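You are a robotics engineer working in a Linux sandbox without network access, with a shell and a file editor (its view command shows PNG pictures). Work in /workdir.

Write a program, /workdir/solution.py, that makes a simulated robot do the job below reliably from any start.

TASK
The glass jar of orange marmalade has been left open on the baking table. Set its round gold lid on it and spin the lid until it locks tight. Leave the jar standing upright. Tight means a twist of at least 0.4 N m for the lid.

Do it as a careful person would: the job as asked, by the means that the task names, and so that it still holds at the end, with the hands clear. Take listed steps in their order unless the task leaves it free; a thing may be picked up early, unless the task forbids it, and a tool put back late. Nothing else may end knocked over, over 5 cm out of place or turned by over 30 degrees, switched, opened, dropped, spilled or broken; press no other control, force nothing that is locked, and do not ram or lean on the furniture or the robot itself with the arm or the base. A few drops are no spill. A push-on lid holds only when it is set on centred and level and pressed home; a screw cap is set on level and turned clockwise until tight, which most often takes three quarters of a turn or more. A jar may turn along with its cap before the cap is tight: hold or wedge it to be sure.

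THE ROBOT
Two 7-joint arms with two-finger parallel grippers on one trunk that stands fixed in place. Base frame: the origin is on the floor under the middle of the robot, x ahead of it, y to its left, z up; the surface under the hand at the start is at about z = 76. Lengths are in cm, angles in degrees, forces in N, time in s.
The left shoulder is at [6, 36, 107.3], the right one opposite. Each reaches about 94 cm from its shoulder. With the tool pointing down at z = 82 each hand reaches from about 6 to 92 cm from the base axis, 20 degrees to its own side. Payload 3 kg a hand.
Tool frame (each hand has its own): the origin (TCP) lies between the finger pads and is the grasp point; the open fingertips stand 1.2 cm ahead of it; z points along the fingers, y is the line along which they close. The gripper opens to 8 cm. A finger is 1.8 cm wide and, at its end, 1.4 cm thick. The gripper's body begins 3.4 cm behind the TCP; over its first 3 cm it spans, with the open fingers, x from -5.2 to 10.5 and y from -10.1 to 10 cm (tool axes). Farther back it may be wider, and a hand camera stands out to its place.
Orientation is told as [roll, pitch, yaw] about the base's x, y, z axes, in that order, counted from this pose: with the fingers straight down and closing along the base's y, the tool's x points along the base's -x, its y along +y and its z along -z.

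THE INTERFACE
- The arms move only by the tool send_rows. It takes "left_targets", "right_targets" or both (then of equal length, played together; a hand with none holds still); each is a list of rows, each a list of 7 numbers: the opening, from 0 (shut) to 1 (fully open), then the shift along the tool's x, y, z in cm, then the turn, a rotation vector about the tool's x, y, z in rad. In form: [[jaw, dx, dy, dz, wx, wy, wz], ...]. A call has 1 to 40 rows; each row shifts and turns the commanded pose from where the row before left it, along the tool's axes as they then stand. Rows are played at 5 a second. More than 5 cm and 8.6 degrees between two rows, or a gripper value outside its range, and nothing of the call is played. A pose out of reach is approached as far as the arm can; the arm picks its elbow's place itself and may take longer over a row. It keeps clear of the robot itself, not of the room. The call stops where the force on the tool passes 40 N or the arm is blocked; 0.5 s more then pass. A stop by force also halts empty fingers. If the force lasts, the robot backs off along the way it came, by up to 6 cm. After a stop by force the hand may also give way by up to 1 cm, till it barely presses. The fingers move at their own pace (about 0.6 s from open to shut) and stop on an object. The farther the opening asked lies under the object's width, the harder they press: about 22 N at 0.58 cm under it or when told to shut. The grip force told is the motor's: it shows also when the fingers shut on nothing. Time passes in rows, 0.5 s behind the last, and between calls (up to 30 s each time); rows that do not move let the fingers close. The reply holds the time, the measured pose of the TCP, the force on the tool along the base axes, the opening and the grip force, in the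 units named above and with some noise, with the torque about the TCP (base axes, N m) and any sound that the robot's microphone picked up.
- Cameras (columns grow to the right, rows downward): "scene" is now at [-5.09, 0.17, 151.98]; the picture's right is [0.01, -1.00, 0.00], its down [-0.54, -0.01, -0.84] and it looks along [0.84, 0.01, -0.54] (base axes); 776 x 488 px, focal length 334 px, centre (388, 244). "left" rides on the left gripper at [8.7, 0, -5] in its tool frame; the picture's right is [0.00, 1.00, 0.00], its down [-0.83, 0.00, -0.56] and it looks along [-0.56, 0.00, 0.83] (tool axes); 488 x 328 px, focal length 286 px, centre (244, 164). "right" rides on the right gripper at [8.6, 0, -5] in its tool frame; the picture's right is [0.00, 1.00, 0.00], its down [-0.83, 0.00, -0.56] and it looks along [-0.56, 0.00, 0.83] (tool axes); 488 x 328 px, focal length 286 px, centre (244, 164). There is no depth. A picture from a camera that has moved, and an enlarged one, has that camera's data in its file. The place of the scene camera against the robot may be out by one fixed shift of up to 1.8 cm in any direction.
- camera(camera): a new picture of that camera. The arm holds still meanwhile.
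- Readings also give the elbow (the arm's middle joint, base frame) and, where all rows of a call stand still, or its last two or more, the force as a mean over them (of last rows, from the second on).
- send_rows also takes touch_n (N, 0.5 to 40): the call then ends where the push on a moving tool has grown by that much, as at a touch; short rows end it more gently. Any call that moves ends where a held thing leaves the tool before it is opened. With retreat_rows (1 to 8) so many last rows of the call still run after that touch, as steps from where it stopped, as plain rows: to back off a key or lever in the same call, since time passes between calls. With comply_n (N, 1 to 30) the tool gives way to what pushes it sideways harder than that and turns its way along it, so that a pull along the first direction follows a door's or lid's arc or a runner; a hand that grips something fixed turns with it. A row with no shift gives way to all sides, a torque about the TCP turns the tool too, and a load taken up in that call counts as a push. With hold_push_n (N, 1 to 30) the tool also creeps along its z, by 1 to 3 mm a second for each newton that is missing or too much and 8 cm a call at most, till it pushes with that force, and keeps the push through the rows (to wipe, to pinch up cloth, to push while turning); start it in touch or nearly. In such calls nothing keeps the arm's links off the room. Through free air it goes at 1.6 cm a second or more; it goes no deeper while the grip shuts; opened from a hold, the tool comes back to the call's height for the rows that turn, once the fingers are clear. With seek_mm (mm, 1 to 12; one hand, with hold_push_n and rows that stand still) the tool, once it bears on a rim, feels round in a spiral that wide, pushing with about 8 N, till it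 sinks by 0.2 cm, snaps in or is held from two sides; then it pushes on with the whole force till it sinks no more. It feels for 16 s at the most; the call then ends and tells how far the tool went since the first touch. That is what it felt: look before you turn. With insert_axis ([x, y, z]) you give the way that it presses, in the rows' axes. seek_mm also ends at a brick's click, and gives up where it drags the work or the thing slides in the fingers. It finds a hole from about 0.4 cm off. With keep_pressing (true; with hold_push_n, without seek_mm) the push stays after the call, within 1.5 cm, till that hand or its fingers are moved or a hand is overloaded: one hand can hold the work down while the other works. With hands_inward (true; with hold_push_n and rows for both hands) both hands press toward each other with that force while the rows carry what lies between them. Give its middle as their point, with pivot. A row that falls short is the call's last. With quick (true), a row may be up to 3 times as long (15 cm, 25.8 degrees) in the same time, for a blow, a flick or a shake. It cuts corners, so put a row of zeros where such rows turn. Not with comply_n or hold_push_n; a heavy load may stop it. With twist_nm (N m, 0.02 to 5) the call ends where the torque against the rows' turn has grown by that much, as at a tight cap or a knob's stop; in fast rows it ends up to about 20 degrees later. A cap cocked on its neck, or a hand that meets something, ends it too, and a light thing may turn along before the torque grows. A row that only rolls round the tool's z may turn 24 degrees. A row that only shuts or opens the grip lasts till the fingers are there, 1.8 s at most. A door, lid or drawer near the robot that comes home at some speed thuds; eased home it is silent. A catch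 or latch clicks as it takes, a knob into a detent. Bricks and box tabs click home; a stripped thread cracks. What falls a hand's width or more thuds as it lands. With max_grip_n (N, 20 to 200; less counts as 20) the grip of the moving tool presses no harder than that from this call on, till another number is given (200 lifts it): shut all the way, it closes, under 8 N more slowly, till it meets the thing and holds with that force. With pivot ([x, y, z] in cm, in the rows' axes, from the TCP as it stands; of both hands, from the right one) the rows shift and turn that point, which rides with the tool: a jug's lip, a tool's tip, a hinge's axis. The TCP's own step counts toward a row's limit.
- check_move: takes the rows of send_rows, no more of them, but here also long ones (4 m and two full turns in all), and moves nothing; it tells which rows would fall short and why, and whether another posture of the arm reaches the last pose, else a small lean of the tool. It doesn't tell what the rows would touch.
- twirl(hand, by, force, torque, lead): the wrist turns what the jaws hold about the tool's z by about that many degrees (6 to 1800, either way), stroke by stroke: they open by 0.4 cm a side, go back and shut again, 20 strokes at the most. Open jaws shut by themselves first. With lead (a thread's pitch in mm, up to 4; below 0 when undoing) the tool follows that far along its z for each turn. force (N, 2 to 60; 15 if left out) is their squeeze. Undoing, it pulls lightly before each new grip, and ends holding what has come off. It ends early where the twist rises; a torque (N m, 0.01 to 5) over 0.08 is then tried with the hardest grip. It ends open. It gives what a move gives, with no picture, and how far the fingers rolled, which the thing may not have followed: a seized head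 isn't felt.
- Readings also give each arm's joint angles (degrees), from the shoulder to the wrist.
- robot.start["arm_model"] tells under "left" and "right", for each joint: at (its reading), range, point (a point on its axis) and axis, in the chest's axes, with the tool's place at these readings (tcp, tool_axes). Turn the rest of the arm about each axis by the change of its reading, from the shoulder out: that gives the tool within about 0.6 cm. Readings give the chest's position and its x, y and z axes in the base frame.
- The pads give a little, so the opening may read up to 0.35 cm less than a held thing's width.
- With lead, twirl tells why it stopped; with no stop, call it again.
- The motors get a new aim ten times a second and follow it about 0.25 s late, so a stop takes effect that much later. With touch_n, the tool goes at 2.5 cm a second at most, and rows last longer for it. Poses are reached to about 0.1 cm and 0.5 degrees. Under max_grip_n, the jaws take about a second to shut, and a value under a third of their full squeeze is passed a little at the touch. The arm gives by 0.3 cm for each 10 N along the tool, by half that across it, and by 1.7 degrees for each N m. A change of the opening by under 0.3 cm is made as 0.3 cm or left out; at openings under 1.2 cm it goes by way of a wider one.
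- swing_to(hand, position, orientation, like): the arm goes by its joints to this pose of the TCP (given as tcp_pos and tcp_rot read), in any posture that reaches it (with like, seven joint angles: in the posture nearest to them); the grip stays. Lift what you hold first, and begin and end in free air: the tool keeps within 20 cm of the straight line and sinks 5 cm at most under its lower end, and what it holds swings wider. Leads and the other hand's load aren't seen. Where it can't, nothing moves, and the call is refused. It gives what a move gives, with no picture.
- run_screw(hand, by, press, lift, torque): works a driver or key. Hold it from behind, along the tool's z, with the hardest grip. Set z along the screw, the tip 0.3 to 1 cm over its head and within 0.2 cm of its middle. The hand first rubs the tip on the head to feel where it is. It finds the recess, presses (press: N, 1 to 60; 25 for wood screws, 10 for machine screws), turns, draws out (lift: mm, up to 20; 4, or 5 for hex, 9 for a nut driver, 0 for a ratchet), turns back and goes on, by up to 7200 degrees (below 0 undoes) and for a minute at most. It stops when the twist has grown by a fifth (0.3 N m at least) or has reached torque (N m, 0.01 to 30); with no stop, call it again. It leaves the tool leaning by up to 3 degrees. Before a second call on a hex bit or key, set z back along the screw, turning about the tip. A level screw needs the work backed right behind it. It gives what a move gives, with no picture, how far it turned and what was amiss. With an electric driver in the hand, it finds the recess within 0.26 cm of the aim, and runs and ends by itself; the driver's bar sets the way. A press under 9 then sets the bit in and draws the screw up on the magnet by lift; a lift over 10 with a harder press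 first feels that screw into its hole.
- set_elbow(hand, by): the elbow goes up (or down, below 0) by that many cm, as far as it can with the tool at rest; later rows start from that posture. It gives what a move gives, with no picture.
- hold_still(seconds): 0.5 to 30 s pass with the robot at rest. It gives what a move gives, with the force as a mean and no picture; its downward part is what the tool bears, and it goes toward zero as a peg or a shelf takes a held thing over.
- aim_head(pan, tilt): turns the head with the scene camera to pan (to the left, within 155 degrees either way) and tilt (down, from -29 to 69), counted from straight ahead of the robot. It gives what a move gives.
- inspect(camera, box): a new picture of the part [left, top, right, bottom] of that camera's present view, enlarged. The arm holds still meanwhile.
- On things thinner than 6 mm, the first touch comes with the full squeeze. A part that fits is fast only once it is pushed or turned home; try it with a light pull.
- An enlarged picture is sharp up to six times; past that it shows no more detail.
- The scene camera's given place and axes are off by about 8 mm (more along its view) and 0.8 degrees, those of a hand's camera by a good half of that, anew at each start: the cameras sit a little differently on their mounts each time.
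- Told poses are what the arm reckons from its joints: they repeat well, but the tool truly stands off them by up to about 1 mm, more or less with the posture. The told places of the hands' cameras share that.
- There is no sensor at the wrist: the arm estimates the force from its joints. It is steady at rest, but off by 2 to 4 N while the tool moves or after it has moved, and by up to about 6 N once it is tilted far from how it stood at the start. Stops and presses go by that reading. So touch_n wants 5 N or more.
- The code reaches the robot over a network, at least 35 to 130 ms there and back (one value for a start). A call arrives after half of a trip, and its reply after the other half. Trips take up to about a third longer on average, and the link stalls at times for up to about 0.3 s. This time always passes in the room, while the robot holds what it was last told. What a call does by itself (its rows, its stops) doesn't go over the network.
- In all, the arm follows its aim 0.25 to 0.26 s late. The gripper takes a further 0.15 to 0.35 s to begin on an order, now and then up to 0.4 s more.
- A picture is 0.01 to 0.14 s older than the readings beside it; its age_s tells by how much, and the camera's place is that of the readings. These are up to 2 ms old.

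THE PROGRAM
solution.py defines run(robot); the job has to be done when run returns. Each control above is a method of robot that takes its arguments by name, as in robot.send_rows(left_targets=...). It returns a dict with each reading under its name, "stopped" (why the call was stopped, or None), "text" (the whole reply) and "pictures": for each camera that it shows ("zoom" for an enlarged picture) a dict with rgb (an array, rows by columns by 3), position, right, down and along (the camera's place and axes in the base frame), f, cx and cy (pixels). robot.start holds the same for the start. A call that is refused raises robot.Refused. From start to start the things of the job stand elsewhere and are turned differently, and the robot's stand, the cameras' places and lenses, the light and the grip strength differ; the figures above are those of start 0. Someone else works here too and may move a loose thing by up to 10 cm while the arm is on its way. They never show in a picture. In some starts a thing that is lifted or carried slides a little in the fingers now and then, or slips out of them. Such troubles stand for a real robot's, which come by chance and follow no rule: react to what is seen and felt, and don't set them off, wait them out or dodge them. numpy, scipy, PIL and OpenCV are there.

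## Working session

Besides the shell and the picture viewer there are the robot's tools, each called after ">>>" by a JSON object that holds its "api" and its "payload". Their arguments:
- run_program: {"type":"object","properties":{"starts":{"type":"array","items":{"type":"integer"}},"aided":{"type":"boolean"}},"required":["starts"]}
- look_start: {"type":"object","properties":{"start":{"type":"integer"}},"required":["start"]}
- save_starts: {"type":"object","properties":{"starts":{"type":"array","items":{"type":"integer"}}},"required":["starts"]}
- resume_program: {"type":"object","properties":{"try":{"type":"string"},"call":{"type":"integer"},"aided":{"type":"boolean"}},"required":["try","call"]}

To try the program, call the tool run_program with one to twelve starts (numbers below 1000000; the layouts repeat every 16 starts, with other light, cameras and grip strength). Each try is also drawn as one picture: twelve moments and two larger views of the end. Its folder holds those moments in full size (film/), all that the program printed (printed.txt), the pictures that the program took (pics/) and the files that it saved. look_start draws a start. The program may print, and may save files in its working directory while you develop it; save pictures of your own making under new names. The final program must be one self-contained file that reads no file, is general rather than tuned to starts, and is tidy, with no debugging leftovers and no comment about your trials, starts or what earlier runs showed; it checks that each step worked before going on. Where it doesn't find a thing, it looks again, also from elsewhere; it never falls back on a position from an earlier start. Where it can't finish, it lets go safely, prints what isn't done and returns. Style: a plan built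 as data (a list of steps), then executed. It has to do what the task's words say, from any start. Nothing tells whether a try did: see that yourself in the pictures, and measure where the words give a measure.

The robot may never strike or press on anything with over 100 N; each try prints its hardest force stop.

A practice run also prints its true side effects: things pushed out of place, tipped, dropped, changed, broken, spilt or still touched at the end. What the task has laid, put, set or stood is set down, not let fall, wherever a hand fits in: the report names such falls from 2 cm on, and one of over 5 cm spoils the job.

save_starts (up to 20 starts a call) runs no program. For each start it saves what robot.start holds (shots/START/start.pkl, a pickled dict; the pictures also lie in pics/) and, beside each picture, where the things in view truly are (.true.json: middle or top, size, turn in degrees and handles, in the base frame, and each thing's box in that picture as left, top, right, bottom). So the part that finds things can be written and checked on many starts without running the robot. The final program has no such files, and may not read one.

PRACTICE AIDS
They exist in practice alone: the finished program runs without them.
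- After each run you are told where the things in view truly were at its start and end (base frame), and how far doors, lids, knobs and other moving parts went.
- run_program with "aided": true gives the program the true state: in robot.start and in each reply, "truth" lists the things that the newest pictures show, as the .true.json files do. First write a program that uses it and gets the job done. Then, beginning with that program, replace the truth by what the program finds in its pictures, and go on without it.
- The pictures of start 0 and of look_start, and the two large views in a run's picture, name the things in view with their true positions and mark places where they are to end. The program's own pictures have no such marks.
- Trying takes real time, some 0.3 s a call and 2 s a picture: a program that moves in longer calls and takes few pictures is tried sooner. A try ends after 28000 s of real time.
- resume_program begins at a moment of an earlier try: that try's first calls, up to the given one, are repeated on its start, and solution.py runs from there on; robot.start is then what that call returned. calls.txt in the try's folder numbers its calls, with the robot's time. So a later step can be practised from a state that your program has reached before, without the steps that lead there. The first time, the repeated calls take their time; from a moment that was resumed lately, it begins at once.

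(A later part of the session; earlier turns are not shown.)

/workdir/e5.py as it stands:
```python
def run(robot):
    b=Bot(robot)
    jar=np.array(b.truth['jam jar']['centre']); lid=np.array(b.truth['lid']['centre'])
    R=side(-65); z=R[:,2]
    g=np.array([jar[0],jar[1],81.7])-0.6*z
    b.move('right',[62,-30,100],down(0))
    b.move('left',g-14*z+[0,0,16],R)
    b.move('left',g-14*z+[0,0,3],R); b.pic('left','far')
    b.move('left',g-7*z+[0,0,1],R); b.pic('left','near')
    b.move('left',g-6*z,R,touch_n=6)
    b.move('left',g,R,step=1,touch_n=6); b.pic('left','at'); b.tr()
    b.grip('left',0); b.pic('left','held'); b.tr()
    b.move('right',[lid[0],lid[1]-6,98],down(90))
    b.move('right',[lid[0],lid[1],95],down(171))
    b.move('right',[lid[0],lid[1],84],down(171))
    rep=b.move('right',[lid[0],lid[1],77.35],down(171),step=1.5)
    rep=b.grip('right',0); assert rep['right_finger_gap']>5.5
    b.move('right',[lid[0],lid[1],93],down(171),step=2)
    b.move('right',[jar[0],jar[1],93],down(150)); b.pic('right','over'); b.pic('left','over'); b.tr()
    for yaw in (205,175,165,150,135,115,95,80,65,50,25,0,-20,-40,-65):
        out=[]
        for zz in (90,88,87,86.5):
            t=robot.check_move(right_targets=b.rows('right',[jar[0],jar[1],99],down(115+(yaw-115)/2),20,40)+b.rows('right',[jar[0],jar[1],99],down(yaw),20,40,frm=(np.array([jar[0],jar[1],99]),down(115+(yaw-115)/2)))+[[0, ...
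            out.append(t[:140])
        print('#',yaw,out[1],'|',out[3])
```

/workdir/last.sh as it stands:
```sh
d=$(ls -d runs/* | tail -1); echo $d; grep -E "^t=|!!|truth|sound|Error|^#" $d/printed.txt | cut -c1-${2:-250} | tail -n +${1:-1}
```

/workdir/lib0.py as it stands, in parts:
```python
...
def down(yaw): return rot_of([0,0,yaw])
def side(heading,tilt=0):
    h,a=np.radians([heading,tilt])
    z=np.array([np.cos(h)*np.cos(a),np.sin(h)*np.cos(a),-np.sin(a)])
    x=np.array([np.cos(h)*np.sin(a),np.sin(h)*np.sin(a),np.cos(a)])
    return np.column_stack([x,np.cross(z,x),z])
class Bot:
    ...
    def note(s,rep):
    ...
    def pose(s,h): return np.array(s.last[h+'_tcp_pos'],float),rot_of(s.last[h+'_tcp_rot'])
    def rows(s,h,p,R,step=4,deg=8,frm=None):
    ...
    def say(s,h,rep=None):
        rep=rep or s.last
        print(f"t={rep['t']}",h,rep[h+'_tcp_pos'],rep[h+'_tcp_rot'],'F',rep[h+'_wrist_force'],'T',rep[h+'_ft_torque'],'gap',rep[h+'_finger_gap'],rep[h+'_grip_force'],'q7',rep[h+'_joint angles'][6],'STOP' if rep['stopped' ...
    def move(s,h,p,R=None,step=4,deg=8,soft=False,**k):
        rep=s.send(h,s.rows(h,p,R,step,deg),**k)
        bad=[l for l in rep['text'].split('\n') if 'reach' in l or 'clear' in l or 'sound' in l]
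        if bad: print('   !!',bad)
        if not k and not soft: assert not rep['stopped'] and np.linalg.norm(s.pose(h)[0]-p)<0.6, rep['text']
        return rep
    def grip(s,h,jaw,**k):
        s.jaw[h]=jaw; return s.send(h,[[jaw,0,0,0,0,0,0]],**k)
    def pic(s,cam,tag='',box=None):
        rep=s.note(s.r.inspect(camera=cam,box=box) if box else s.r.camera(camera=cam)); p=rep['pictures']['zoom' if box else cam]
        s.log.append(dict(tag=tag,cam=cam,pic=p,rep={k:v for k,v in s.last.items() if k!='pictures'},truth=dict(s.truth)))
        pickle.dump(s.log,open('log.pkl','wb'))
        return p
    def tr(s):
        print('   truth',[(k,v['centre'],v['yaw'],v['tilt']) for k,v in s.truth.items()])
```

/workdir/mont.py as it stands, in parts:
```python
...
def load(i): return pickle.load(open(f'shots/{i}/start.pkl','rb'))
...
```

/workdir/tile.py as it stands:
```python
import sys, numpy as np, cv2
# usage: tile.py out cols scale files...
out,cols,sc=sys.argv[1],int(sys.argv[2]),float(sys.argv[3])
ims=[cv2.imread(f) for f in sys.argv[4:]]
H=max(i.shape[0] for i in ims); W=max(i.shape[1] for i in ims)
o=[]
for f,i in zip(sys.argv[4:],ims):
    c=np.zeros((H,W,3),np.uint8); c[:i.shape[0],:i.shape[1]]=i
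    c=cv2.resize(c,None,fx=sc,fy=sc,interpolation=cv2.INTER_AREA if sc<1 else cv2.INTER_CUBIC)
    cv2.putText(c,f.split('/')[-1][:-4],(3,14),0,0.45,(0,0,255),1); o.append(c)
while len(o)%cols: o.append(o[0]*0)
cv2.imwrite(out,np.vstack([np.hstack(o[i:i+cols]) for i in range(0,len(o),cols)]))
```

```bash
cd /workdir; sh last.sh 1 300 | sed -E "s/'jam jar'/J/; s/'lid'/L/"
```

```text
runs/008_start0
t=28.8 right [61.16, -5.98, 93.01] [-0.2, 0.2, 160.1] F [-0.1, 0.1, 1.0] T [-0.03, -0.09, 0.26] gap 5.98 22.0 q7 -120.1  
t=31.0 right [61.04, -6.05, 88.97] [-0.2, 0.2, 160.1] F [0.2, 0.2, 0.5] T [-0.12, -0.03, 0.22] gap 5.98 22.3 q7 -118.3  
t=32.0 right [61.17, -6.03, 88.22] [0.4, -0.1, 160.1] F [1.2, 0.0, 1.0] T [-0.11, 0.03, 0.22] gap 5.98 22.2 q7 -118.0  
t=34.0 right [61.08, -5.98, 86.86] [0.3, -0.1, 160.1] F [0.9, -0.8, 2.4] T [0.1, -0.03, 0.03] gap 5.98 21.9 q7 -117.4 STOP stopped in row 7 (right hand): the force on the tool changed by as much as was asked; the commanded pose now lies on the row's line, as far along as t
   truth [(J, [61.1, -6.0, 81.2], 2.0, 0), (L, [61.1, -6.0, 86.3], -101.0, 0)]
t=37.1 right [61.11, -5.94, 86.82] [-0.2, 0.1, 129.7] F [1.5, 0.2, 4.7] T [-0.14, -0.04, 0.16] gap 5.98 22.1 q7 -89.6  
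t=37.1 left [60.82, -5.53, 81.68] [-82.0, 90.0, 33.5] F [-2.7, 0.5, -1.4] T [0.41, 0.12, -0.08] gap 7.1 22.0 q7 5.0  
   truth [(J, [61.1, -6.0, 81.2], 2.0, 0), (L, [61.1, -6.0, 86.2], -131.0, 0)]
t=40.2 right [61.18, -5.96, 86.76] [-0.5, -0.2, 99.8] F [0.5, 0.8, 5.4] T [0.19, -0.58, -0.07] gap 5.98 22.3 q7 -62.4  
t=40.2 left [60.82, -5.55, 81.68] [-4.5, 90.0, 110.9] F [-2.8, -0.4, -1.9] T [0.28, 0.37, -0.06] gap 7.1 21.8 q7 5.0  
   truth [(J, [61.1, -6.0, 81.2], 2.0, 0), (L, [61.2, -6.0, 86.2], -161.0, 0)]
t=43.2 right [61.19, -5.95, 86.73] [-0.6, -0.2, 69.7] F [4.8, -1.0, 5.3] T [0.07, -0.19, 0.12] gap 5.98 22.4 q7 -34.7  
t=43.2 left [60.78, -5.53, 81.68] [-62.0, 90.0, 53.4] F [-4.2, 1.3, -1.2] T [0.37, 0.08, -0.17] gap 7.1 22.2 q7 4.9  
   truth [(J, [61.1, -6.0, 81.1], 2.0, 0), (L, [61.1, -6.0, 86.1], 169.0, 0)]
t=48.9 right [61.1, -5.99, 84.95] [0.0, 0.1, 160.1] F [-1.3, -0.1, 5.9] T [-0.1, -0.05, 0.17] gap 6.56 21.4 q7 -116.0  
   truth [(J, [61.1, -6.0, 81.1], 2.0, 0), (L, [61.1, -6.0, 86.1], 169.0, 0)]
t=52.8 right [61.11, -6.03, 85.56] [-0.1, 0.1, 131.4] F [1.8, -0.3, 6.5] T [-0.16, -0.02, 0.77] gap 6.02 18.7 q7 -90.3  
t=52.8 left [60.77, -5.5, 81.67] [-36.7, 90.0, 77.5] F [-2.9, 2.2, -0.8] T [0.49, -0.04, -0.78] gap 7.1 22.5 q7 5.9  
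   truth [(J, [61.1, -6.0, 81.1], 1.0, 0), (L, [61.1, -6.0, 86.1], 159.0, 0)]
t=55.8 right [61.17, -5.99, 85.68] [-0.1, -0.2, 99.8] F [1.1, -0.2, 5.5] T [-0.07, -0.07, 0.09] gap 5.98 18.1 q7 -62.1  
t=55.8 left [60.79, -5.51, 81.66] [-49.4, 90.0, 66.0] F [-2.9, 1.9, -0.7] T [0.57, 0.09, -0.05] gap 7.1 22.3 q7 4.9  
   truth [(J, [61.1, -6.0, 81.1], 1.0, 0), (L, [61.1, -6.0, 86.1], 127.0, 0)]
t=59.7 right [61.18, -5.99, 85.7] [0.1, -0.1, 69.9] F [1.9, 0.7, 7.1] T [-0.23, -0.18, 0.03] gap 5.95 18.1 q7 -34.9  
t=59.7 left [60.78, -5.52, 81.66] [-30.0, 90.0, 85.4] F [-3.3, 0.8, -1.1] T [0.59, 0.11, -0.11] gap 7.1 21.8 q7 5.0  
   truth [(J, [61.1, -6.0, 81.1], 1.0, 0), (L, [61.1, -6.0, 86.1], 97.0, 0)]
t=64.8 right [61.06, -5.95, 84.67] [0.2, -0.1, 160.1] F [-0.2, -0.2, 5.3] T [0.08, -0.08, -0.04] gap 6.85 21.1 q7 -115.5  
   truth [(J, [61.1, -5.9, 81.1], 4.0, 0), (L, [61.1, -5.9, 86.1], 99.0, 0)]
t=68.2 right [61.08, -5.96, 85.42] [0.1, -0.1, 135.9] F [-0.1, -0.4, 4.3] T [0.0, -0.18, 0.01] gap 6.08 18.1 q7 -94.1 STOP stopped in row 11 (right hand): the torque grew by the amount asked; the commanded pose is now the measured one
t=68.2 left [60.77, -5.52, 81.66] [-158.7, 90.0, -44.8] F [-2.4, 1.0, -0.4] T [0.65, 0.14, -0.05] gap 7.1 21.8 q7 6.0 STOP stopped in row 11 (right hand): the torque grew by the amount asked; the commanded pose is now the measured one
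   truth [(J, [61.0, -5.9, 81.1], 1.0, 0), (L, [61.0, -5.9, 86.1], 96.0, 0)]
t=69.9 right [61.08, -5.95, 85.42] [0.1, -0.2, 135.7] F [-0.4, -0.2, 4.8] T [-0.01, -0.15, 0.05] gap 6.08 18.2 q7 -93.9  
t=69.9 left [60.77, -5.52, 81.66] [-154.3, 90.0, -40.5] F [-1.0, 0.5, -0.3] T [0.64, 0.1, -0.08] gap 7.1 21.4 q7 6.1  
t=71.1 right [61.07, -5.95, 85.41] [0.1, -0.2, 135.2] F [-0.4, -0.3, 1.6] T [0.03, -0.12, 0.0] gap 8.0 0.2 q7 -93.5  
t=71.1 left [60.77, -5.52, 81.66] [-160.0, 90.0, -46.2] F [-1.3, 0.4, -0.3] T [0.67, 0.12, -0.04] gap 7.1 21.5 q7 6.0  
t=72.3 right [61.02, -6.0, 95.37] [0.1, -0.1, 135.2] F [0.7, -0.1, 0.2] T [0.01, 0.04, 0.02] gap 8.0 0.1 q7 -97.3  
   truth [(J, [61.0, -5.9, 81.1], 1.0, 0), (L, [61.0, -5.9, 86.1], 95.0, 0)]
```

```bash
cd /workdir; ls runs/008_start0/pics/*.png | grep -v 000_ | xargs -n1 basename | tr '\n' ' '; python3 tile.py mine/t.png 3 1 $(ls runs/008_start0/pics/*.png | grep -v 000_ | sed -n '1p;3p;4p;9p;14p;15p')
```

```text
026_left.png 027_right.png 030_left.png 032_left.png 035_left.png 037_left.png 040_left.png 043_left.png 045_left.png 048_left.png 050_left.png 053_left.png 055_left.png 060_right.png 061_left.png 
```

View /workdir/mine/t.png

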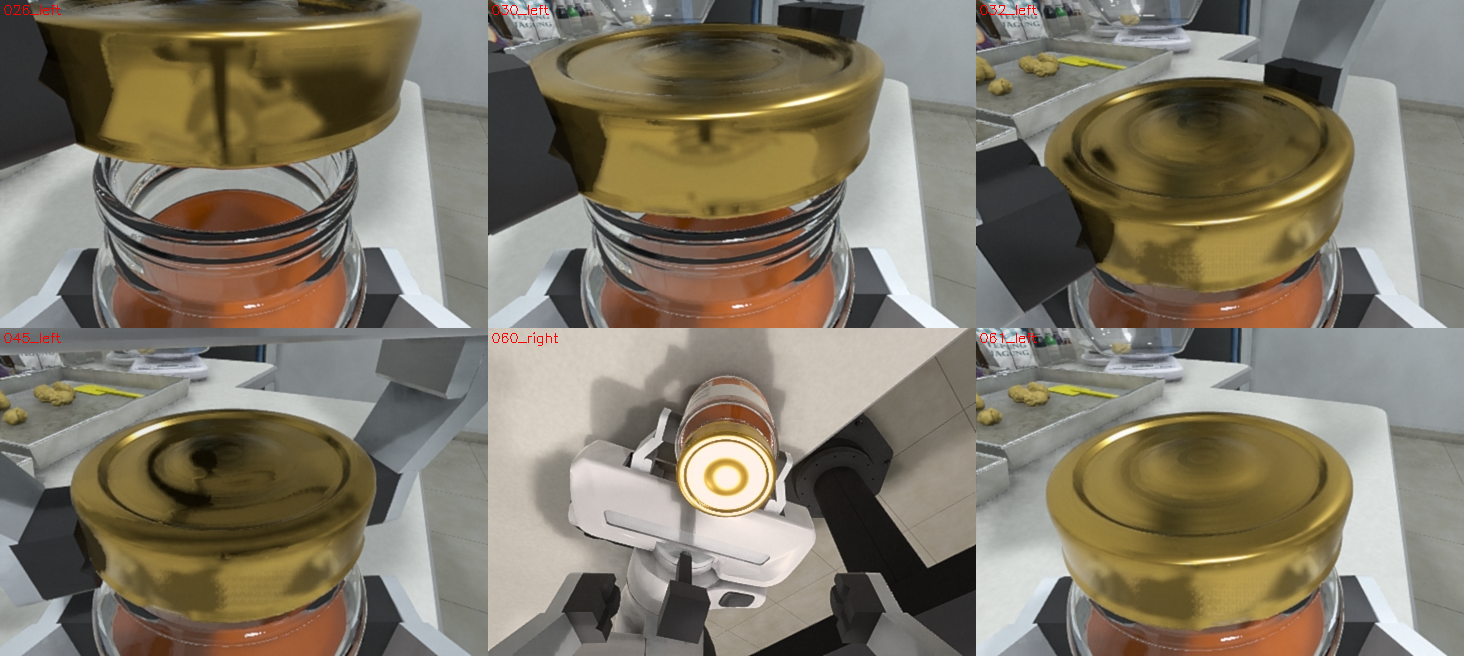

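```bash
cd /workdir; cat >> lib0.py <<'E'
    def tq(s,tag=''):
        r=s.last; print('#',tag,'yaw',r['right_tcp_rot'][2],'z',r['right_tcp_pos'][2],'TR',r['right_ft_torque'],'TL',r['left_ft_torque'],'FR',r['right_wrist_force'],'gap',r['right_finger_gap'],(r['stopped'] or '')[:70],[(v['centre'][2],v['yaw']) for k,v in s.truth.items()],[l for l in r['text'].split('\n') if 'sound' in l or 'heard' in l])
    def quiet(s,h,rows,**k): return s.note(s.r.send_rows(**{h+'_targets':rows},**k))
E
cat > e7.py <<'E'
def run(robot):
    b=Bot(robot)
    jar=np.array(b.truth['jam jar']['centre']); lid=np.array(b.truth['lid']['centre'])
    R=side(-65); z=R[:,2]
    g=np.array([jar[0],jar[1],81.6])-0.7*z
    b.move('right',[62,-30,100],down(0))
    b.move('left',g-14*z+[0,0,16],R)
    b.move('left',g-14*z+[0,0,3],R)
    b.move('left',g-6*z,R,touch_n=6)
    b.move('left',g,R,step=1,touch_n=6)
    b.grip('left',0); b.pic('left','held'); b.tr()
    jar=np.array(b.truth['jam jar']['centre'])
    b.move('right',[lid[0],lid[1],95],down(115))
    b.move('right',[lid[0],lid[1],84],down(115))
    rep=b.move('right',[lid[0],lid[1],77.5],down(115),step=1.5)
    rep=b.grip('right',0); assert rep['right_finger_gap']>5.5
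    b.move('right',[lid[0],lid[1],90],down(115),step=2)
    b.move('right',[jar[0],jar[1],90],down(160))
    b.move('right',[jar[0],jar[1],88.5],down(160),step=1,touch_n=6)
    rep=b.move('right',[jar[0],jar[1],85],down(160),step=0.3,touch_n=6); b.pic('left'); b.tr()
    b.quiet('right',[[0,0,0,0.15,0,0,0]]); b.tq('push')
    d=np.radians
    for k in range(5):
        for i in range(6):
            rep=b.quiet('right',[[0,0,0,0.003,0,0,d(3)]]*5,twist_nm=0.35); b.pic('left'); b.tq('turn')
            if rep['stopped']: break
        if rep['stopped']: break
        b.quiet('right',[[0.9,0,0,0,0,0,0]]); b.tq('open'); b.jaw['right']=0.9
        p=b.pose('right')[0]
        b.quiet('right',b.rows('right',[p[0],p[1],87.3-0.09*k],down(160))); b.tq('back')
        b.quiet('right',[[0,0,0,0,0,0,0]]); b.tq('shut')
    for i in range(24):
        rep=b.quiet('right',[[0,0,0,0,0,0,d(0.75)]]*2); b.pic('left'); b.tq('fine')
    b.grip('right',1);b.say('left')
    b.move('right',b.pose('right')[0]+[0,0,10],soft=True); b.pic('right'); b.pic('left');b.tr()
E
cat lib0.py e7.py > solution.py
```

```text
(no output)
```

>>> {"api": "run_program", "payload": {"starts": [10], "aided": true}}

```text
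start 10: the program ran to its end; ended at 111 s after 111 calls; force stops 0; side effects: jam jar is still touched; picture: runs/009_start10/film.png
truly, at the start (base frame, cm): jam jar middle [65.8, -1.8, 81.1], turned -30.0 degrees; lid middle [68.0, -13.0, 76.7], turned -90.0 degrees; dough ball middle [90.0, 8.4, 77.4]
truly, at the end (base frame, cm): jam jar middle [65.7, -1.8, 81.1], turned -36.0 degrees; lid middle [65.7, -1.8, 85.9], turned 39.0 degrees; dough ball middle [86.4, -10.3, 77.3]; dough ball middle [91.1, -1.1, 77.4]; dough ball middle [91.1, -5.5, 77.2]; dough ball middle [91.2, 4.0, 77.3]; tray of dough balls middle [91.6, -2.5, 77.4], turned -87.0 degrees; dough ball middle [90.0, 8.4, 77.4]; dough ball middle [88.2, -15.6, 77.3]; dough ball middle [91.1, -10.6, 77.4]; dough ball middle [95.2, 0.3, 77.3]; dough ball middle [94.7, 4.4, 77.2]; dough ball middle [92.3, -15.3, 77.4]; dough ball middle [95.7, -5.3, 77.3]; dough ball middle [94.9, 8.3, 77.4]; dough ball middle [95.4, -10.2, 77.2]
truly, parts that move: scale zero button slides from 0 (shut) to 2 (open) mm: -0 at the start, -0 to -0 on the way, -0 at the end
3.7, -1.3, 3.5] gap 5.93  [(81.1, -35.0), (85.9, 40.0)] []
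# fine yaw 63.1 z 87.05 TR [-0.07, -0.31, 1.71] TL [0.33, 0.32, -1.28] FR [-4.3, -1.4, 4.4] gap 5.93  [(81.1, -36.0), (85.9, 40.0)] []
# fine yaw 61.1 z 87.06 TR [0.01, -0.36, 1.56] TL [0.46, 0.28, -1.13] FR [-2.1, 0.8, 3.6] gap 5.93  [(81.1, -37.0), (85.9, 38.0)] []
# fine yaw 60.1 z 87.06 TR [0.01, -0.35, 1.64] TL [0.24, 0.32, -1.29] FR [-3.8, -0.5, 3.6] gap 5.93  [(81.1, -38.0), (85.9, 37.0)] []
# fine yaw 58.9 z 87.06 TR [0.13, -0.35, 1.72] TL [0.2, 0.21, -1.25] FR [-4.1, -1.2, 3.1] gap 5.93  [(81.2, -39.0), (85.9, 36.0)] []
# fine yaw 57.4 z 87.06 TR [0.1, -0.34, 1.9] TL [0.25, 0.23, -1.33] FR [-3.7, -1.3, 2.9] gap 5.96  [(81.1, -40.0), (85.9, 35.0)] []
# fine yaw 55.4 z 87.06 TR [0.1, -0.21, 1.59] TL [0.21, 0.21, -1.05] FR [-2.3, 1.0, 2.4] gap 5.98  [(81.2, -39.0), (86.0, 36.0)] []
# fine yaw 54.0 z 87.05 TR [0.1, -0.16, 1.52] TL [0.19, 0.2, -1.0] FR [-2.8, 0.8, 2.6] gap 5.98  [(81.1, -39.0), (85.9, 36.0)] []
# fine yaw 52.6 z 87.05 TR [0.14, -0.24, 1.7] TL [0.34, 0.11, -1.1] FR [-1.5, 0.4, 1.5] gap 5.98  [(81.1, -39.0), (85.9, 36.0)] []
# fine yaw 51.5 z 87.05 TR [0.15, -0.15, 1.76] TL [0.13, 0.26, -1.18] FR [-2.3, -1.2, 3.3] gap 5.98  [(81.2, -39.0), (86.0, 36.0)] []
# fine yaw 49.7 z 87.06 TR [0.26, -0.27, 1.86] TL [0.01, 0.43, -1.24] FR [-2.6, -0.8, 3.5] gap 6.0  [(81.2, -39.0), (86.0, 36.0)] []
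# fine yaw 48.4 z 87.08 TR [0.44, -0.36, 1.95] TL [-0.13, 0.54, -1.3] FR [-3.5, -2.0, 3.5] gap 6.0  [(81.2, -40.0), (86.0, 36.0)] []
# fine yaw 47.2 z 87.1 TR [0.64, -0.34, 2.12] TL [-0.47, 0.65, -1.34] FR [-3.8, -3.0, 3.8] gap 6.0  [(81.2, -40.0), (86.0, 36.0)] []
# fine yaw 46.0 z 87.14 TR [0.63, -0.62, 2.28] TL [-0.45, 0.78, -1.58] FR [-4.2, -4.1, 2.6] gap 6.0  [(81.2, -40.0), (86.0, 35.0)] []
# fine yaw 44.5 z 87.17 TR [0.73, -0.87, 2.32] TL [-0.48, 1.0, -1.73] FR [-5.4, -5.2, 4.3] gap 5.98  [(81.2, -40.0), (86.0, 35.0)] []
# fine yaw 43.5 z 87.17 TR [0.74, -1.09, 2.45] TL [-0.57, 1.13, -1.96] FR [-5.6, -5.9, 4.3] gap 5.98  [(81.2, -40.0), (86.0, 35.0)] []
t=109.0 right [65.43, -1.87, 87.0] [-0.1, -0.8, 40.3] F [-12.1, -7.1, 4.7] T [0.62, -0.46, 0.8] gap 7.98 0.1 q7 -8.3  
t=109.0 left [66.0, -0.76, 81.65] [98.1, 88.2, -148.7] F [8.3, 7.7, 1.4] T [-0.5, 1.25, -0.32] gap 7.13 44.3 q7 16.5  
t=110.2 right [65.8, -1.69, 96.9] [-0.2, 0.0, 38.9] F [-1.2, -1.3, 0.3] T [0.2, -0.22, 0.05] gap 7.98 0.1 q7 -7.2  
   truth [('jam jar', [65.7, -1.8, 81.1], -36.0, 0), ('lid', [65.7, -1.8, 85.9], 39.0, 0)]
```

```bash
cd /workdir; sh last.sh 15 300 | sed -E "s/'jam jar'/J/; s/'lid'/L/; s/, /,/g"
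```

```text
runs/009_start10
t=32.4 right [65.73,-1.79,87.02] [0.1,0.1,160.2] F [-0.7,-1.1,1.4] T [0.18,-0.16,0.01] gap 5.91 43.6 q7 -117.8 STOP stopped in row 8 (right hand): the force on the tool changed by as much as was asked; the commanded pose now lies on the row's line,as far along as t
   truth [(J,[65.8,-1.8,81.1],-30.0,0),(L,[65.8,-1.8,86.2],-45.0,0)]
# push yaw 160.2 z 87.02 TR [0.14,-0.16,-0.03] TL [0.17,0.14,0.43] FR [-2.0,-1.5,4.9] gap 5.91  [(81.2,-30.0),(86.3,-45.0)] []
# turn yaw 145.3 z 87.0 TR [0.05,-0.11,0.01] TL [0.28,0.19,0.44] FR [-2.2,-1.5,2.5] gap 5.91  [(81.1,-30.0),(86.2,-60.0)] []
# turn yaw 130.1 z 86.99 TR [0.24,-0.24,0.01] TL [0.28,0.19,0.44] FR [-1.3,-1.2,3.3] gap 5.91  [(81.1,-30.0),(86.2,-75.0)] []
# turn yaw 115.2 z 86.97 TR [0.22,-0.31,0.02] TL [0.28,0.19,0.42] FR [-1.3,-2.2,3.1] gap 5.91  [(81.1,-30.0),(86.2,-90.0)] []
# turn yaw 100.0 z 86.96 TR [0.17,-0.21,0.01] TL [0.36,0.25,0.42] FR [-1.6,-1.3,2.1] gap 5.91  [(81.1,-30.0),(86.2,-105.0)] []
# turn yaw 85.0 z 86.95 TR [0.19,-0.39,0.04] TL [0.18,0.08,0.35] FR [-3.1,-1.8,3.9] gap 5.91  [(81.2,-30.0),(86.2,-120.0)] []
# turn yaw 69.8 z 86.93 TR [0.1,-0.12,0.01] TL [0.14,0.07,0.34] FR [-1.5,-1.3,2.7] gap 5.91  [(81.1,-30.0),(86.1,-135.0)] []
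# open yaw 69.8 z 86.82 TR [0.13,-0.1,0.02] TL [0.13,0.07,0.35] FR [-0.8,-0.8,0.3] gap 7.22  [(81.1,-30.0),(86.1,-135.0)] []
# back yaw 160.3 z 87.3 TR [0.09,-0.01,-0.05] TL [0.09,0.05,0.37] FR [0.5,-0.7,-0.5] gap 7.22  [(81.1,-30.0),(86.1,-135.0)] []
# shut yaw 160.3 z 87.3 TR [0.0,0.0,-0.02] TL [0.16,0.1,0.37] FR [0.5,-0.6,-0.2] gap 6.0  [(81.1,-30.0),(86.1,-135.0)] []
# turn yaw 145.2 z 87.29 TR [0.09,-0.15,-0.09] TL [0.18,0.11,0.33] FR [-0.8,-0.5,-0.6] gap 6.0  [(81.1,-30.0),(86.1,-150.0)] []
# turn yaw 130.6 z 87.29 TR [-0.04,-0.09,0.0] TL [0.21,0.09,0.34] FR [-0.1,-0.1,0.2] gap 6.0  [(81.2,-30.0),(86.1,-165.0)] []
# turn yaw 115.3 z 87.33 TR [0.02,-0.16,-0.07] TL [0.19,0.13,0.26] FR [0.2,-0.9,-1.2] gap 6.0  [(81.2,-30.0),(86.2,-180.0)] []
# turn yaw 100.4 z 87.29 TR [0.1,-0.09,0.05] TL [0.21,0.23,0.27] FR [0.0,-1.1,-1.1] gap 6.0  [(81.2,-30.0),(86.1,165.0)] []
# turn yaw 85.5 z 87.25 TR [0.17,-0.13,0.08] TL [0.29,0.16,0.49] FR [-1.0,-0.7,-2.7] gap 6.0  [(81.2,-30.0),(86.1,150.0)] []
# turn yaw 70.4 z 87.25 TR [0.32,-0.28,0.06] TL [0.31,0.16,0.54] FR [-0.6,-0.8,-2.6] gap 6.0  [(81.2,-30.0),(86.1,135.0)] []
# open yaw 70.4 z 87.38 TR [0.17,-0.21,0.08] TL [0.33,0.22,0.52] FR [-0.2,-0.1,0.2] gap 7.2  [(81.1,-30.0),(86.0,135.0)] []
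# back yaw 159.9 z 87.15 TR [0.03,-0.13,0.16] TL [0.31,0.22,0.54] FR [0.0,0.1,0.7] gap 7.2  [(81.1,-30.0),(86.0,135.0)] []
# shut yaw 159.9 z 87.15 TR [0.05,-0.17,0.18] TL [0.32,0.19,0.47] FR [-0.1,-0.1,0.8] gap 5.93  [(81.1,-30.0),(86.0,135.0)] []
# turn yaw 144.9 z 87.13 TR [-0.06,-0.13,0.13] TL [0.31,0.19,0.45] FR [-0.2,0.1,-0.3] gap 5.93  [(81.1,-30.0),(86.0,120.0)] []
# turn yaw 129.9 z 87.12 TR [0.03,-0.14,0.01] TL [0.31,0.18,0.46] FR [0.2,0.3,-2.7] gap 5.93  [(81.2,-30.0),(86.0,105.0)] []
# turn yaw 115.1 z 87.13 TR [0.11,-0.07,0.03] TL [0.3,0.17,0.44] FR [0.2,0.4,-2.8] gap 5.93  [(81.2,-30.0),(86.0,90.0)] []
# turn yaw 99.8 z 87.12 TR [0.17,-0.16,0.08] TL [0.36,0.26,0.39] FR [-1.1,-0.8,-2.9] gap 5.93  [(81.2,-30.0),(86.0,75.0)] []
# turn yaw 85.6 z 87.09 TR [0.08,-0.01,0.36] TL [0.32,0.19,-0.08] FR [-1.1,-1.1,-3.6] gap 5.93  [(81.2,-31.0),(86.0,61.0)] []
# turn yaw 74.4 z 87.06 TR [-0.07,-0.11,-0.35] TL [0.46,0.28,0.95] FR [-1.8,-0.3,0.0] gap 5.93 stopped in row 5 (right hand): the torque grew by the amount asked; th [(81.2,-31.0),(86.0,50.0)] []
# fine yaw 73.7 z 87.06 TR [0.04,-0.22,0.09] TL [0.14,0.28,0.47] FR [-2.1,-1.4,2.0] gap 5.93  [(81.1,-32.0),(86.0,49.0)] []
# fine yaw 72.8 z 87.06 TR [0.19,-0.25,0.54] TL [0.03,0.21,-0.09] FR [-2.3,-1.9,2.4] gap 5.93  [(81.1,-32.0),(86.0,48.0)] []
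# fine yaw 71.9 z 87.06 TR [-0.09,-0.28,0.77] TL [0.39,0.18,-0.42] FR [-1.7,-0.8,2.3] gap 5.93  [(81.1,-33.0),(86.0,47.0)] []
# fine yaw 70.3 z 87.06 TR [-0.04,-0.33,0.83] TL [0.54,0.29,-0.13] FR [-2.7,-2.0,3.0] gap 5.93  [(81.2,-33.0),(86.0,45.0)] []
# fine yaw 68.9 z 87.06 TR [0.07,-0.29,0.69] TL [0.41,0.39,-0.29] FR [-1.6,-1.7,2.3] gap 5.93  [(81.2,-33.0),(86.0,44.0)] []
# fine yaw 67.4 z 87.05 TR [-0.01,-0.24,0.67] TL [0.33,0.5,-0.38] FR [-1.3,-1.4,2.9] gap 5.93  [(81.2,-33.0),(86.0,42.0)] []
# fine yaw 66.6 z 87.05 TR [0.0,-0.16,1.1] TL [0.45,0.33,-0.58] FR [-1.3,-0.7,2.9] gap 5.93  [(81.1,-34.0),(85.9,41.0)] []
# fine yaw 65.7 z 87.06 TR [-0.05,-0.22,1.47] TL [0.25,0.32,-1.03] FR [-3.4,-1.7,3.4] gap 5.93  [(81.2,-34.0),(86.0,41.0)] []
# fine yaw 64.6 z 87.05 TR [-0.12,-0.26,1.72] TL [0.39,0.23,-1.24] FR [-3.7,-1.3,3.5] gap 5.93  [(81.1,-35.0),(85.9,40.0)] []
# fine yaw 63.1 z 87.05 TR [-0.07,-0.31,1.71] TL [0.33,0.32,-1.28] FR [-4.3,-1.4,4.4] gap 5.93  [(81.1,-36.0),(85.9,40.0)] []
# fine yaw 61.1 z 87.06 TR [0.01,-0.36,1.56] TL [0.46,0.28,-1.13] FR [-2.1,0.8,3.6] gap 5.93  [(81.1,-37.0),(85.9,38.0)] []
# fine yaw 60.1 z 87.06 TR [0.01,-0.35,1.64] TL [0.24,0.32,-1.29] FR [-3.8,-0.5,3.6] gap 5.93  [(81.1,-38.0),(85.9,37.0)] []
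# fine yaw 58.9 z 87.06 TR [0.13,-0.35,1.72] TL [0.2,0.21,-1.25] FR [-4.1,-1.2,3.1] gap 5.93  [(81.2,-39.0),(85.9,36.0)] []
# fine yaw 57.4 z 87.06 TR [0.1,-0.34,1.9] TL [0.25,0.23,-1.33] FR [-3.7,-1.3,2.9] gap 5.96  [(81.1,-40.0),(85.9,35.0)] []
# fine yaw 55.4 z 87.06 TR [0.1,-0.21,1.59] TL [0.21,0.21,-1.05] FR [-2.3,1.0,2.4] gap 5.98  [(81.2,-39.0),(86.0,36.0)] []
# fine yaw 54.0 z 87.05 TR [0.1,-0.16,1.52] TL [0.19,0.2,-1.0] FR [-2.8,0.8,2.6] gap 5.98  [(81.1,-39.0),(85.9,36.0)] []
# fine yaw 52.6 z 87.05 TR [0.14,-0.24,1.7] TL [0.34,0.11,-1.1] FR [-1.5,0.4,1.5] gap 5.98  [(81.1,-39.0),(85.9,36.0)] []
# fine yaw 51.5 z 87.05 TR [0.15,-0.15,1.76] TL [0.13,0.26,-1.18] FR [-2.3,-1.2,3.3] gap 5.98  [(81.2,-39.0),(86.0,36.0)] []
# fine yaw 49.7 z 87.06 TR [0.26,-0.27,1.86] TL [0.01,0.43,-1.24] FR [-2.6,-0.8,3.5] gap 6.0  [(81.2,-39.0),(86.0,36.0)] []
# fine yaw 48.4 z 87.08 TR [0.44,-0.36,1.95] TL [-0.13,0.54,-1.3] FR [-3.5,-2.0,3.5] gap 6.0  [(81.2,-40.0),(86.0,36.0)] []
# fine yaw 47.2 z 87.1 TR [0.64,-0.34,2.12] TL [-0.47,0.65,-1.34] FR [-3.8,-3.0,3.8] gap 6.0  [(81.2,-40.0),(86.0,36.0)] []
# fine yaw 46.0 z 87.14 TR [0.63,-0.62,2.28] TL [-0.45,0.78,-1.58] FR [-4.2,-4.1,2.6] gap 6.0  [(81.2,-40.0),(86.0,35.0)] []
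# fine yaw 44.5 z 87.17 TR [0.73,-0.87,2.32] TL [-0.48,1.0,-1.73] FR [-5.4,-5.2,4.3] gap 5.98  [(81.2,-40.0),(86.0,35.0)] []
# fine yaw 43.5 z 87.17 TR [0.74,-1.09,2.45] TL [-0.57,1.13,-1.96] FR [-5.6,-5.9,4.3] gap 5.98  [(81.2,-40.0),(86.0,35.0)] []
t=109.0 right [65.43,-1.87,87.0] [-0.1,-0.8,40.3] F [-12.1,-7.1,4.7] T [0.62,-0.46,0.8] gap 7.98 0.1 q7 -8.3  
t=109.0 left [66.0,-0.76,81.65] [98.1,88.2,-148.7] F [8.3,7.7,1.4] T [-0.5,1.25,-0.32] gap 7.13 44.3 q7 16.5  
t=110.2 right [65.8,-1.69,96.9] [-0.2,0.0,38.9] F [-1.2,-1.3,0.3] T [0.2,-0.22,0.05] gap 7.98 0.1 q7 -7.2  
   truth [(J,[65.7,-1.8,81.1],-36.0,0),(L,[65.7,-1.8,85.9],39.0,0)]
```

```bash
cd /workdir; python3 - <<'E'
import pickle, cv2, numpy as np
o=[]
for f in ['runs/002_start3/pics/004_right.png','runs/007_start0/pics/007_left.png','shots/5/pics/000_right.png']:
    im=cv2.imread(f) if 'shots' not in f else pickle.load(open('shots/5/start.pkl','rb'))['pictures']['right']['rgb'][...,::-1]
    a=np.hstack([im[228:328,30:160],im[228:328,330:460]])
    o.append(cv2.resize(a,None,fx=4,fy=4,interpolation=cv2.INTER_CUBIC))
cv2.imwrite('mine/t.png',np.vstack(o[:2]))
E
```

```text
(no output)
```

View /workdir/mine/t.png

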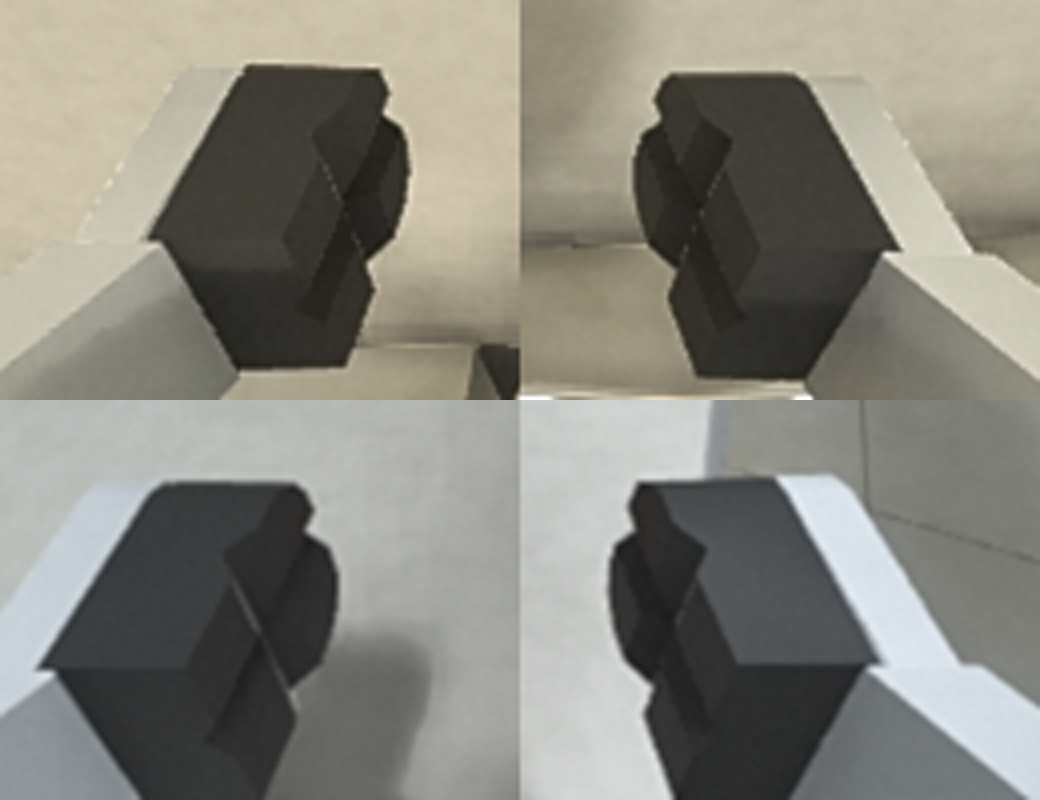

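```bash
cd /workdir; cat > a1.py <<'E'
import pickle
import numpy as np
from scipy.spatial.transform import Rotation

TABLE_Z = 76.0
JAR_R, JAR_H = 3.6, 10.3
LID_R, LID_H = 3.05, 1.4
UP = np.array([0.0, 0.0, 1.0])
FINGERS_DOWN = np.diag([-1.0, 1.0, -1.0])
RIGHT_SHOULDER=np.array([6,-36.])

def turn(rotvec): return Rotation.from_rotvec(rotvec).as_matrix()
def pointing_down(yaw): return turn(UP*np.radians(yaw))@FINGERS_DOWN
def bearing(d): return np.array([np.cos(np.radians(d)),np.sin(np.radians(d)),0])
def pointing_level(h):
    z=bearing(h); return np.column_stack([UP,np.cross(z,UP),z])
def at(p,z): return np.array([p[0],p[1],z])
BOXES=np.array([[-1.9,1.9,-10.4,10.6,-11.5,-3.4],[-5.3,-2.7,-1.7,1.7,-8.2,-4.3],[3,11.1,-1.3,1.3,-9.8,-4.7],[-4.5,4.5,-4.5,4.5,-26,-9.5],[-1.1,1.1,4,6.7,-3.4,1.2],[-1.1,1.1,-6.7,-4,-3.4,1.2]])
def clearance(pos,rot,pts):
    l=(pts-pos)@rot
    d=np.maximum(np.maximum(BOXES[:,None,0::2]-l,l-BOXES[:,None,1::2]),0)
    return np.linalg.norm(d,axis=2).min()
def cyl(c,r,h): return np.array([at(c,TABLE_Z+z)+r*bearing(a) for a in range(0,360,15) for z in np.linspace(0,h,int(h)+2)])
def handpts(pos,rot):
    o=[]
    for b in BOXES:
        o.append(np.stack(np.meshgrid(*[np.linspace(b[2*i],b[2*i+1],int((b[2*i+1]-b[2*i])/1.5)+2) for i in range(3)]),-1).reshape(-1,3))
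    return np.vstack(o)@rot.T+pos
LOG=[]
class Hand:
    def __init__(s,c,name):
        s.c=c; s.name=name; s.aim,s.aim_rot=s.pos,s.rot; s.jaw=1.0; s.yaw=0
    def read(s,k): return s.c.last[f'{s.name}_{k}']
    @property
    def pos(s): return np.array(s.read('tcp_pos'))
    @property
    def rot(s): return Rotation.from_euler('xyz',s.read('tcp_rot'),degrees=True).as_matrix()@FINGERS_DOWN
    def go(s,pos=None,rot=None,step=3.5,deg=8,spin=None,**k):
        pos=s.aim if pos is None else np.array(pos,float); rot=s.aim_rot if rot is None else rot
        w=Rotation.from_matrix(s.aim_rot.T@rot).as_rotvec() if spin is None else UP*np.radians(spin)
        n=int(max(1,np.ceil(np.linalg.norm(pos-s.aim)/step),np.ceil(np.degrees(np.linalg.norm(w))/deg)))
        rows=[[s.jaw,*((s.aim_rot@turn(w*i/n)).T@(pos-s.aim)/n).tolist(),*(w/n).tolist()] for i in range(n)]
        for i in range(0,n,40):
            rep=s.c.last=s.c.robot.send_rows(**{s.name+'_targets':rows[i:i+40]},**k)
            if rep['stopped']: break
        odd=[l for l in rep['text'].split('\n') if ':' not in l or 'reach' in l or 'sound' in l]
        print(f"t={rep['t']}",s.name,s.read('tcp_pos'),s.read('tcp_rot'),'F',s.read('wrist_force'),'T',s.read('ft_torque'),'gap',s.read('finger_gap'),s.read('grip_force'),'q',s.read('joint angles'),'!! %s'%odd if odd else '', 'STOP '+rep['stopped'] if rep['stopped'] else '')
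        if rep['stopped'] or np.linalg.norm(s.pos-pos)>1: s.aim,s.aim_rot=s.pos,s.rot
        else: s.aim,s.aim_rot=pos,rot
        return rep['stopped']
    def down(s,pos,yaw,**k):
        r=s.go(pos,pointing_down(yaw),spin=s.yaw-yaw if abs(s.yaw-yaw)>150 else None,**k)
        a=np.degrees(np.arctan2(-s.aim_rot[1,0],-s.aim_rot[0,0])); s.yaw=yaw+(a-yaw+180)%360-180
        return r
    def grip(s,jaw): s.jaw=jaw; return s.go()
    def look(s,tag): return s.c.look(s.name,tag)
class Cell:
    def __init__(s,robot):
        s.robot=robot; s.last=robot.start; s.truth={}; s.take(robot.start)
        s.L=Hand(s,'left'); s.R=Hand(s,'right')
    def take(s,rep):
        seen={}
        for it in rep.get('truth') or []:
            if it['name'] in('lid','jam jar'):
                old=s.truth.get(it['name'])
                s.truth[it['name']]=seen[it['name']]=it
        return seen
    def look(s,cam,tag):
        rep=s.robot.camera(camera=cam); seen=s.take(rep)
        LOG.append(dict(tag=tag,cam=cam,pic=rep['pictures'][cam],rep={k:v for k,v in s.last.items() if k not in('pictures','truth')},truth=seen,known=dict(s.truth)))
        print('#',tag,cam,[(k,v['centre'],v['yaw'],v['tilt']) for k,v in seen.items()])
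    def where(s,n): return np.array(s.truth[n]['centre'])
def job(c):
    L,R=c.L,c.R
    L.down([54,24,106],0); R.down([54,-16,106],0); L.look('survey'); R.look('survey'); c.look('scene','survey')
    hd=-65; rot=pointing_level(hd); z=rot[:,2]
    jar=c.where('jam jar')
    L.go(at(jar-14*z,104),rot); 
    for tag,back,h in(('jar1',14,93),('jar2',13,83),('jar3',7,81.6)):
        for k in range(4):
            L.go(at(jar-back*z,h),rot); L.look(tag)
            new=c.where('jam jar'); moved=np.linalg.norm(new-jar)>0.6; jar=new
            if not moved: break
            print('# JAR MOVED'); L.go(at(L.aim-3*z,93))
            L.go(at(jar-14*z,93))
    assert not L.go(at(jar-0.7*z,81.6),step=1,touch_n=8)
    L.grip(0); L.look('jarheld'); assert L.read('finger_gap')>6.8
    home=L.aim.copy(); jar=c.where('jam jar'); away=jar[:2]-RIGHT_SHOULDER; d=np.linalg.norm(away); carried=d>76
    if carried:
        lid=c.where('lid')
        spots=[np.array([x,y]) for x in np.arange(lid[0]-14,lid[0]+1) for y in np.arange(-10,35)]
        spots=[p for p in spots if np.linalg.norm(p-RIGHT_SHOULDER)<75 and np.linalg.norm(p-lid[:2])>13 and p[1]>lid[1]]
        spot=min(spots,key=lambda p:np.linalg.norm(p-jar[:2])); print('# spot',spot)
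        L.go(L.aim+0.7*UP,step=0.4); L.look('jarup')
        L.go(at(L.aim+at(spot-jar[:2],0),L.aim[2]),step=1.2); L.look('jarcarried')
        L.go(at(L.aim,81.6),step=0.3); L.look('jardown')
        L.grip(1); L.look('jarfree'); jar=c.where('jam jar'); L.go(at(jar-0.7*z,81.6),step=.5); L.grip(0); L.look('jarheld'); jar=c.where('jam jar')
    for attempt in range(3):
        lid=c.where('lid')
        for k in range(4):
            obst=np.vstack([cyl(jar,JAR_R,JAR_H),handpts(L.pos,L.rot)])
            yaws=np.arange(-60,211,5)
            cl=np.array([min(clearance(at(lid,h),pointing_down(y),obst) for h in(77.5,80,83,86,89,92)) for y in yaws])
            yaw=yaws[np.argmax(np.minimum(cl,2.5)-abs(yaws-140)*.002)]; print('# yaw',yaw,cl.max())
            R.down(at(lid,96),yaw); R.look('lid1')
            if np.linalg.norm(c.where('lid')-lid)>0.6: lid=c.where('lid'); print('# LID MOVED'); continue
            assert not R.down(at(lid,82),yaw); R.look('lid2')
            if np.linalg.norm(c.where('lid')-lid)>0.6: lid=c.where('lid'); print('# LID MOVED'); R.go(at(R.aim,96)); continue
            break
        assert not R.go(at(lid,77.5),step=1,touch_n=8)
        R.grip(0); R.look('lidheld'); assert R.read('finger_gap')>5.6
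        R.go(at(lid,90),step=2); R.look('lidup')
        if R.read('finger_gap')>5.6: R.down(at(jar,90),165,step=2); R.look('lidover')
        if R.read('finger_gap')>5.6:
            off=c.where('lid')-R.pos; print('# in hand',off,c.truth['lid']['tilt'])
            R.go(at(jar-off,88.6),step=1); L.look('hover'); R.look('hover')
        if R.read('finger_gap')>5.6: break
        print('# LID LOST'); R.go(at(R.aim,100)); R.grip(1); R.down([60,-14,104],0); R.look('lost'); c.look('scene','lost'); L.look('lost')
        assert c.truth['lid']['tilt']<5 and 76<c.where('lid')[2]<77
    R.go(at(R.aim,86),step=0.3,touch_n=6); L.look('on'); assert c.where('lid')[2]<86.5
    R.go(R.aim-0.15*UP)
    for k in range(6):
        stop=R.down(R.aim-0.1*UP,65,deg=4,twist_nm=0.5); L.look('turned')
        if stop: break
        R.grip(0.92); jar=c.where('jam jar'); R.down(at(jar,87.2-0.1*k),165); R.grip(0)
    R.grip(0.92); jar=c.where('jam jar'); R.down(at(jar,87.0),140); b=R.read('ft_torque')[2]-L.read('ft_torque')[2]; R.grip(0)
    for i in range(14):
        R.down(R.aim,R.yaw-2.5,deg=1.3); tq=(R.read('ft_torque')[2]-L.read('ft_torque')[2]-b)/2
        if i%2: L.look('tight')
        print('# tq',round(tq,2))
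        if tq>1.0: break
    R.grip(1); R.go(at(R.aim,98)); L.look('closed'); R.look('closed')
    if carried:
        R.down([58,-20,102],60)
        L.go(L.aim+0.7*UP,step=0.4); L.go(at(home,L.aim[2]),step=1.2); L.look('jarback'); L.go(home,step=.3)
    L.grip(1); L.go(L.aim-9*z,step=1.5); L.look('end'); L.go(L.aim+12*UP)
def run(robot):
    c=Cell(robot)
    try: job(c)
    finally: pickle.dump(LOG,open('log.pkl','wb'))
E
cp a1.py solution.py
```

```text
(no output)
```

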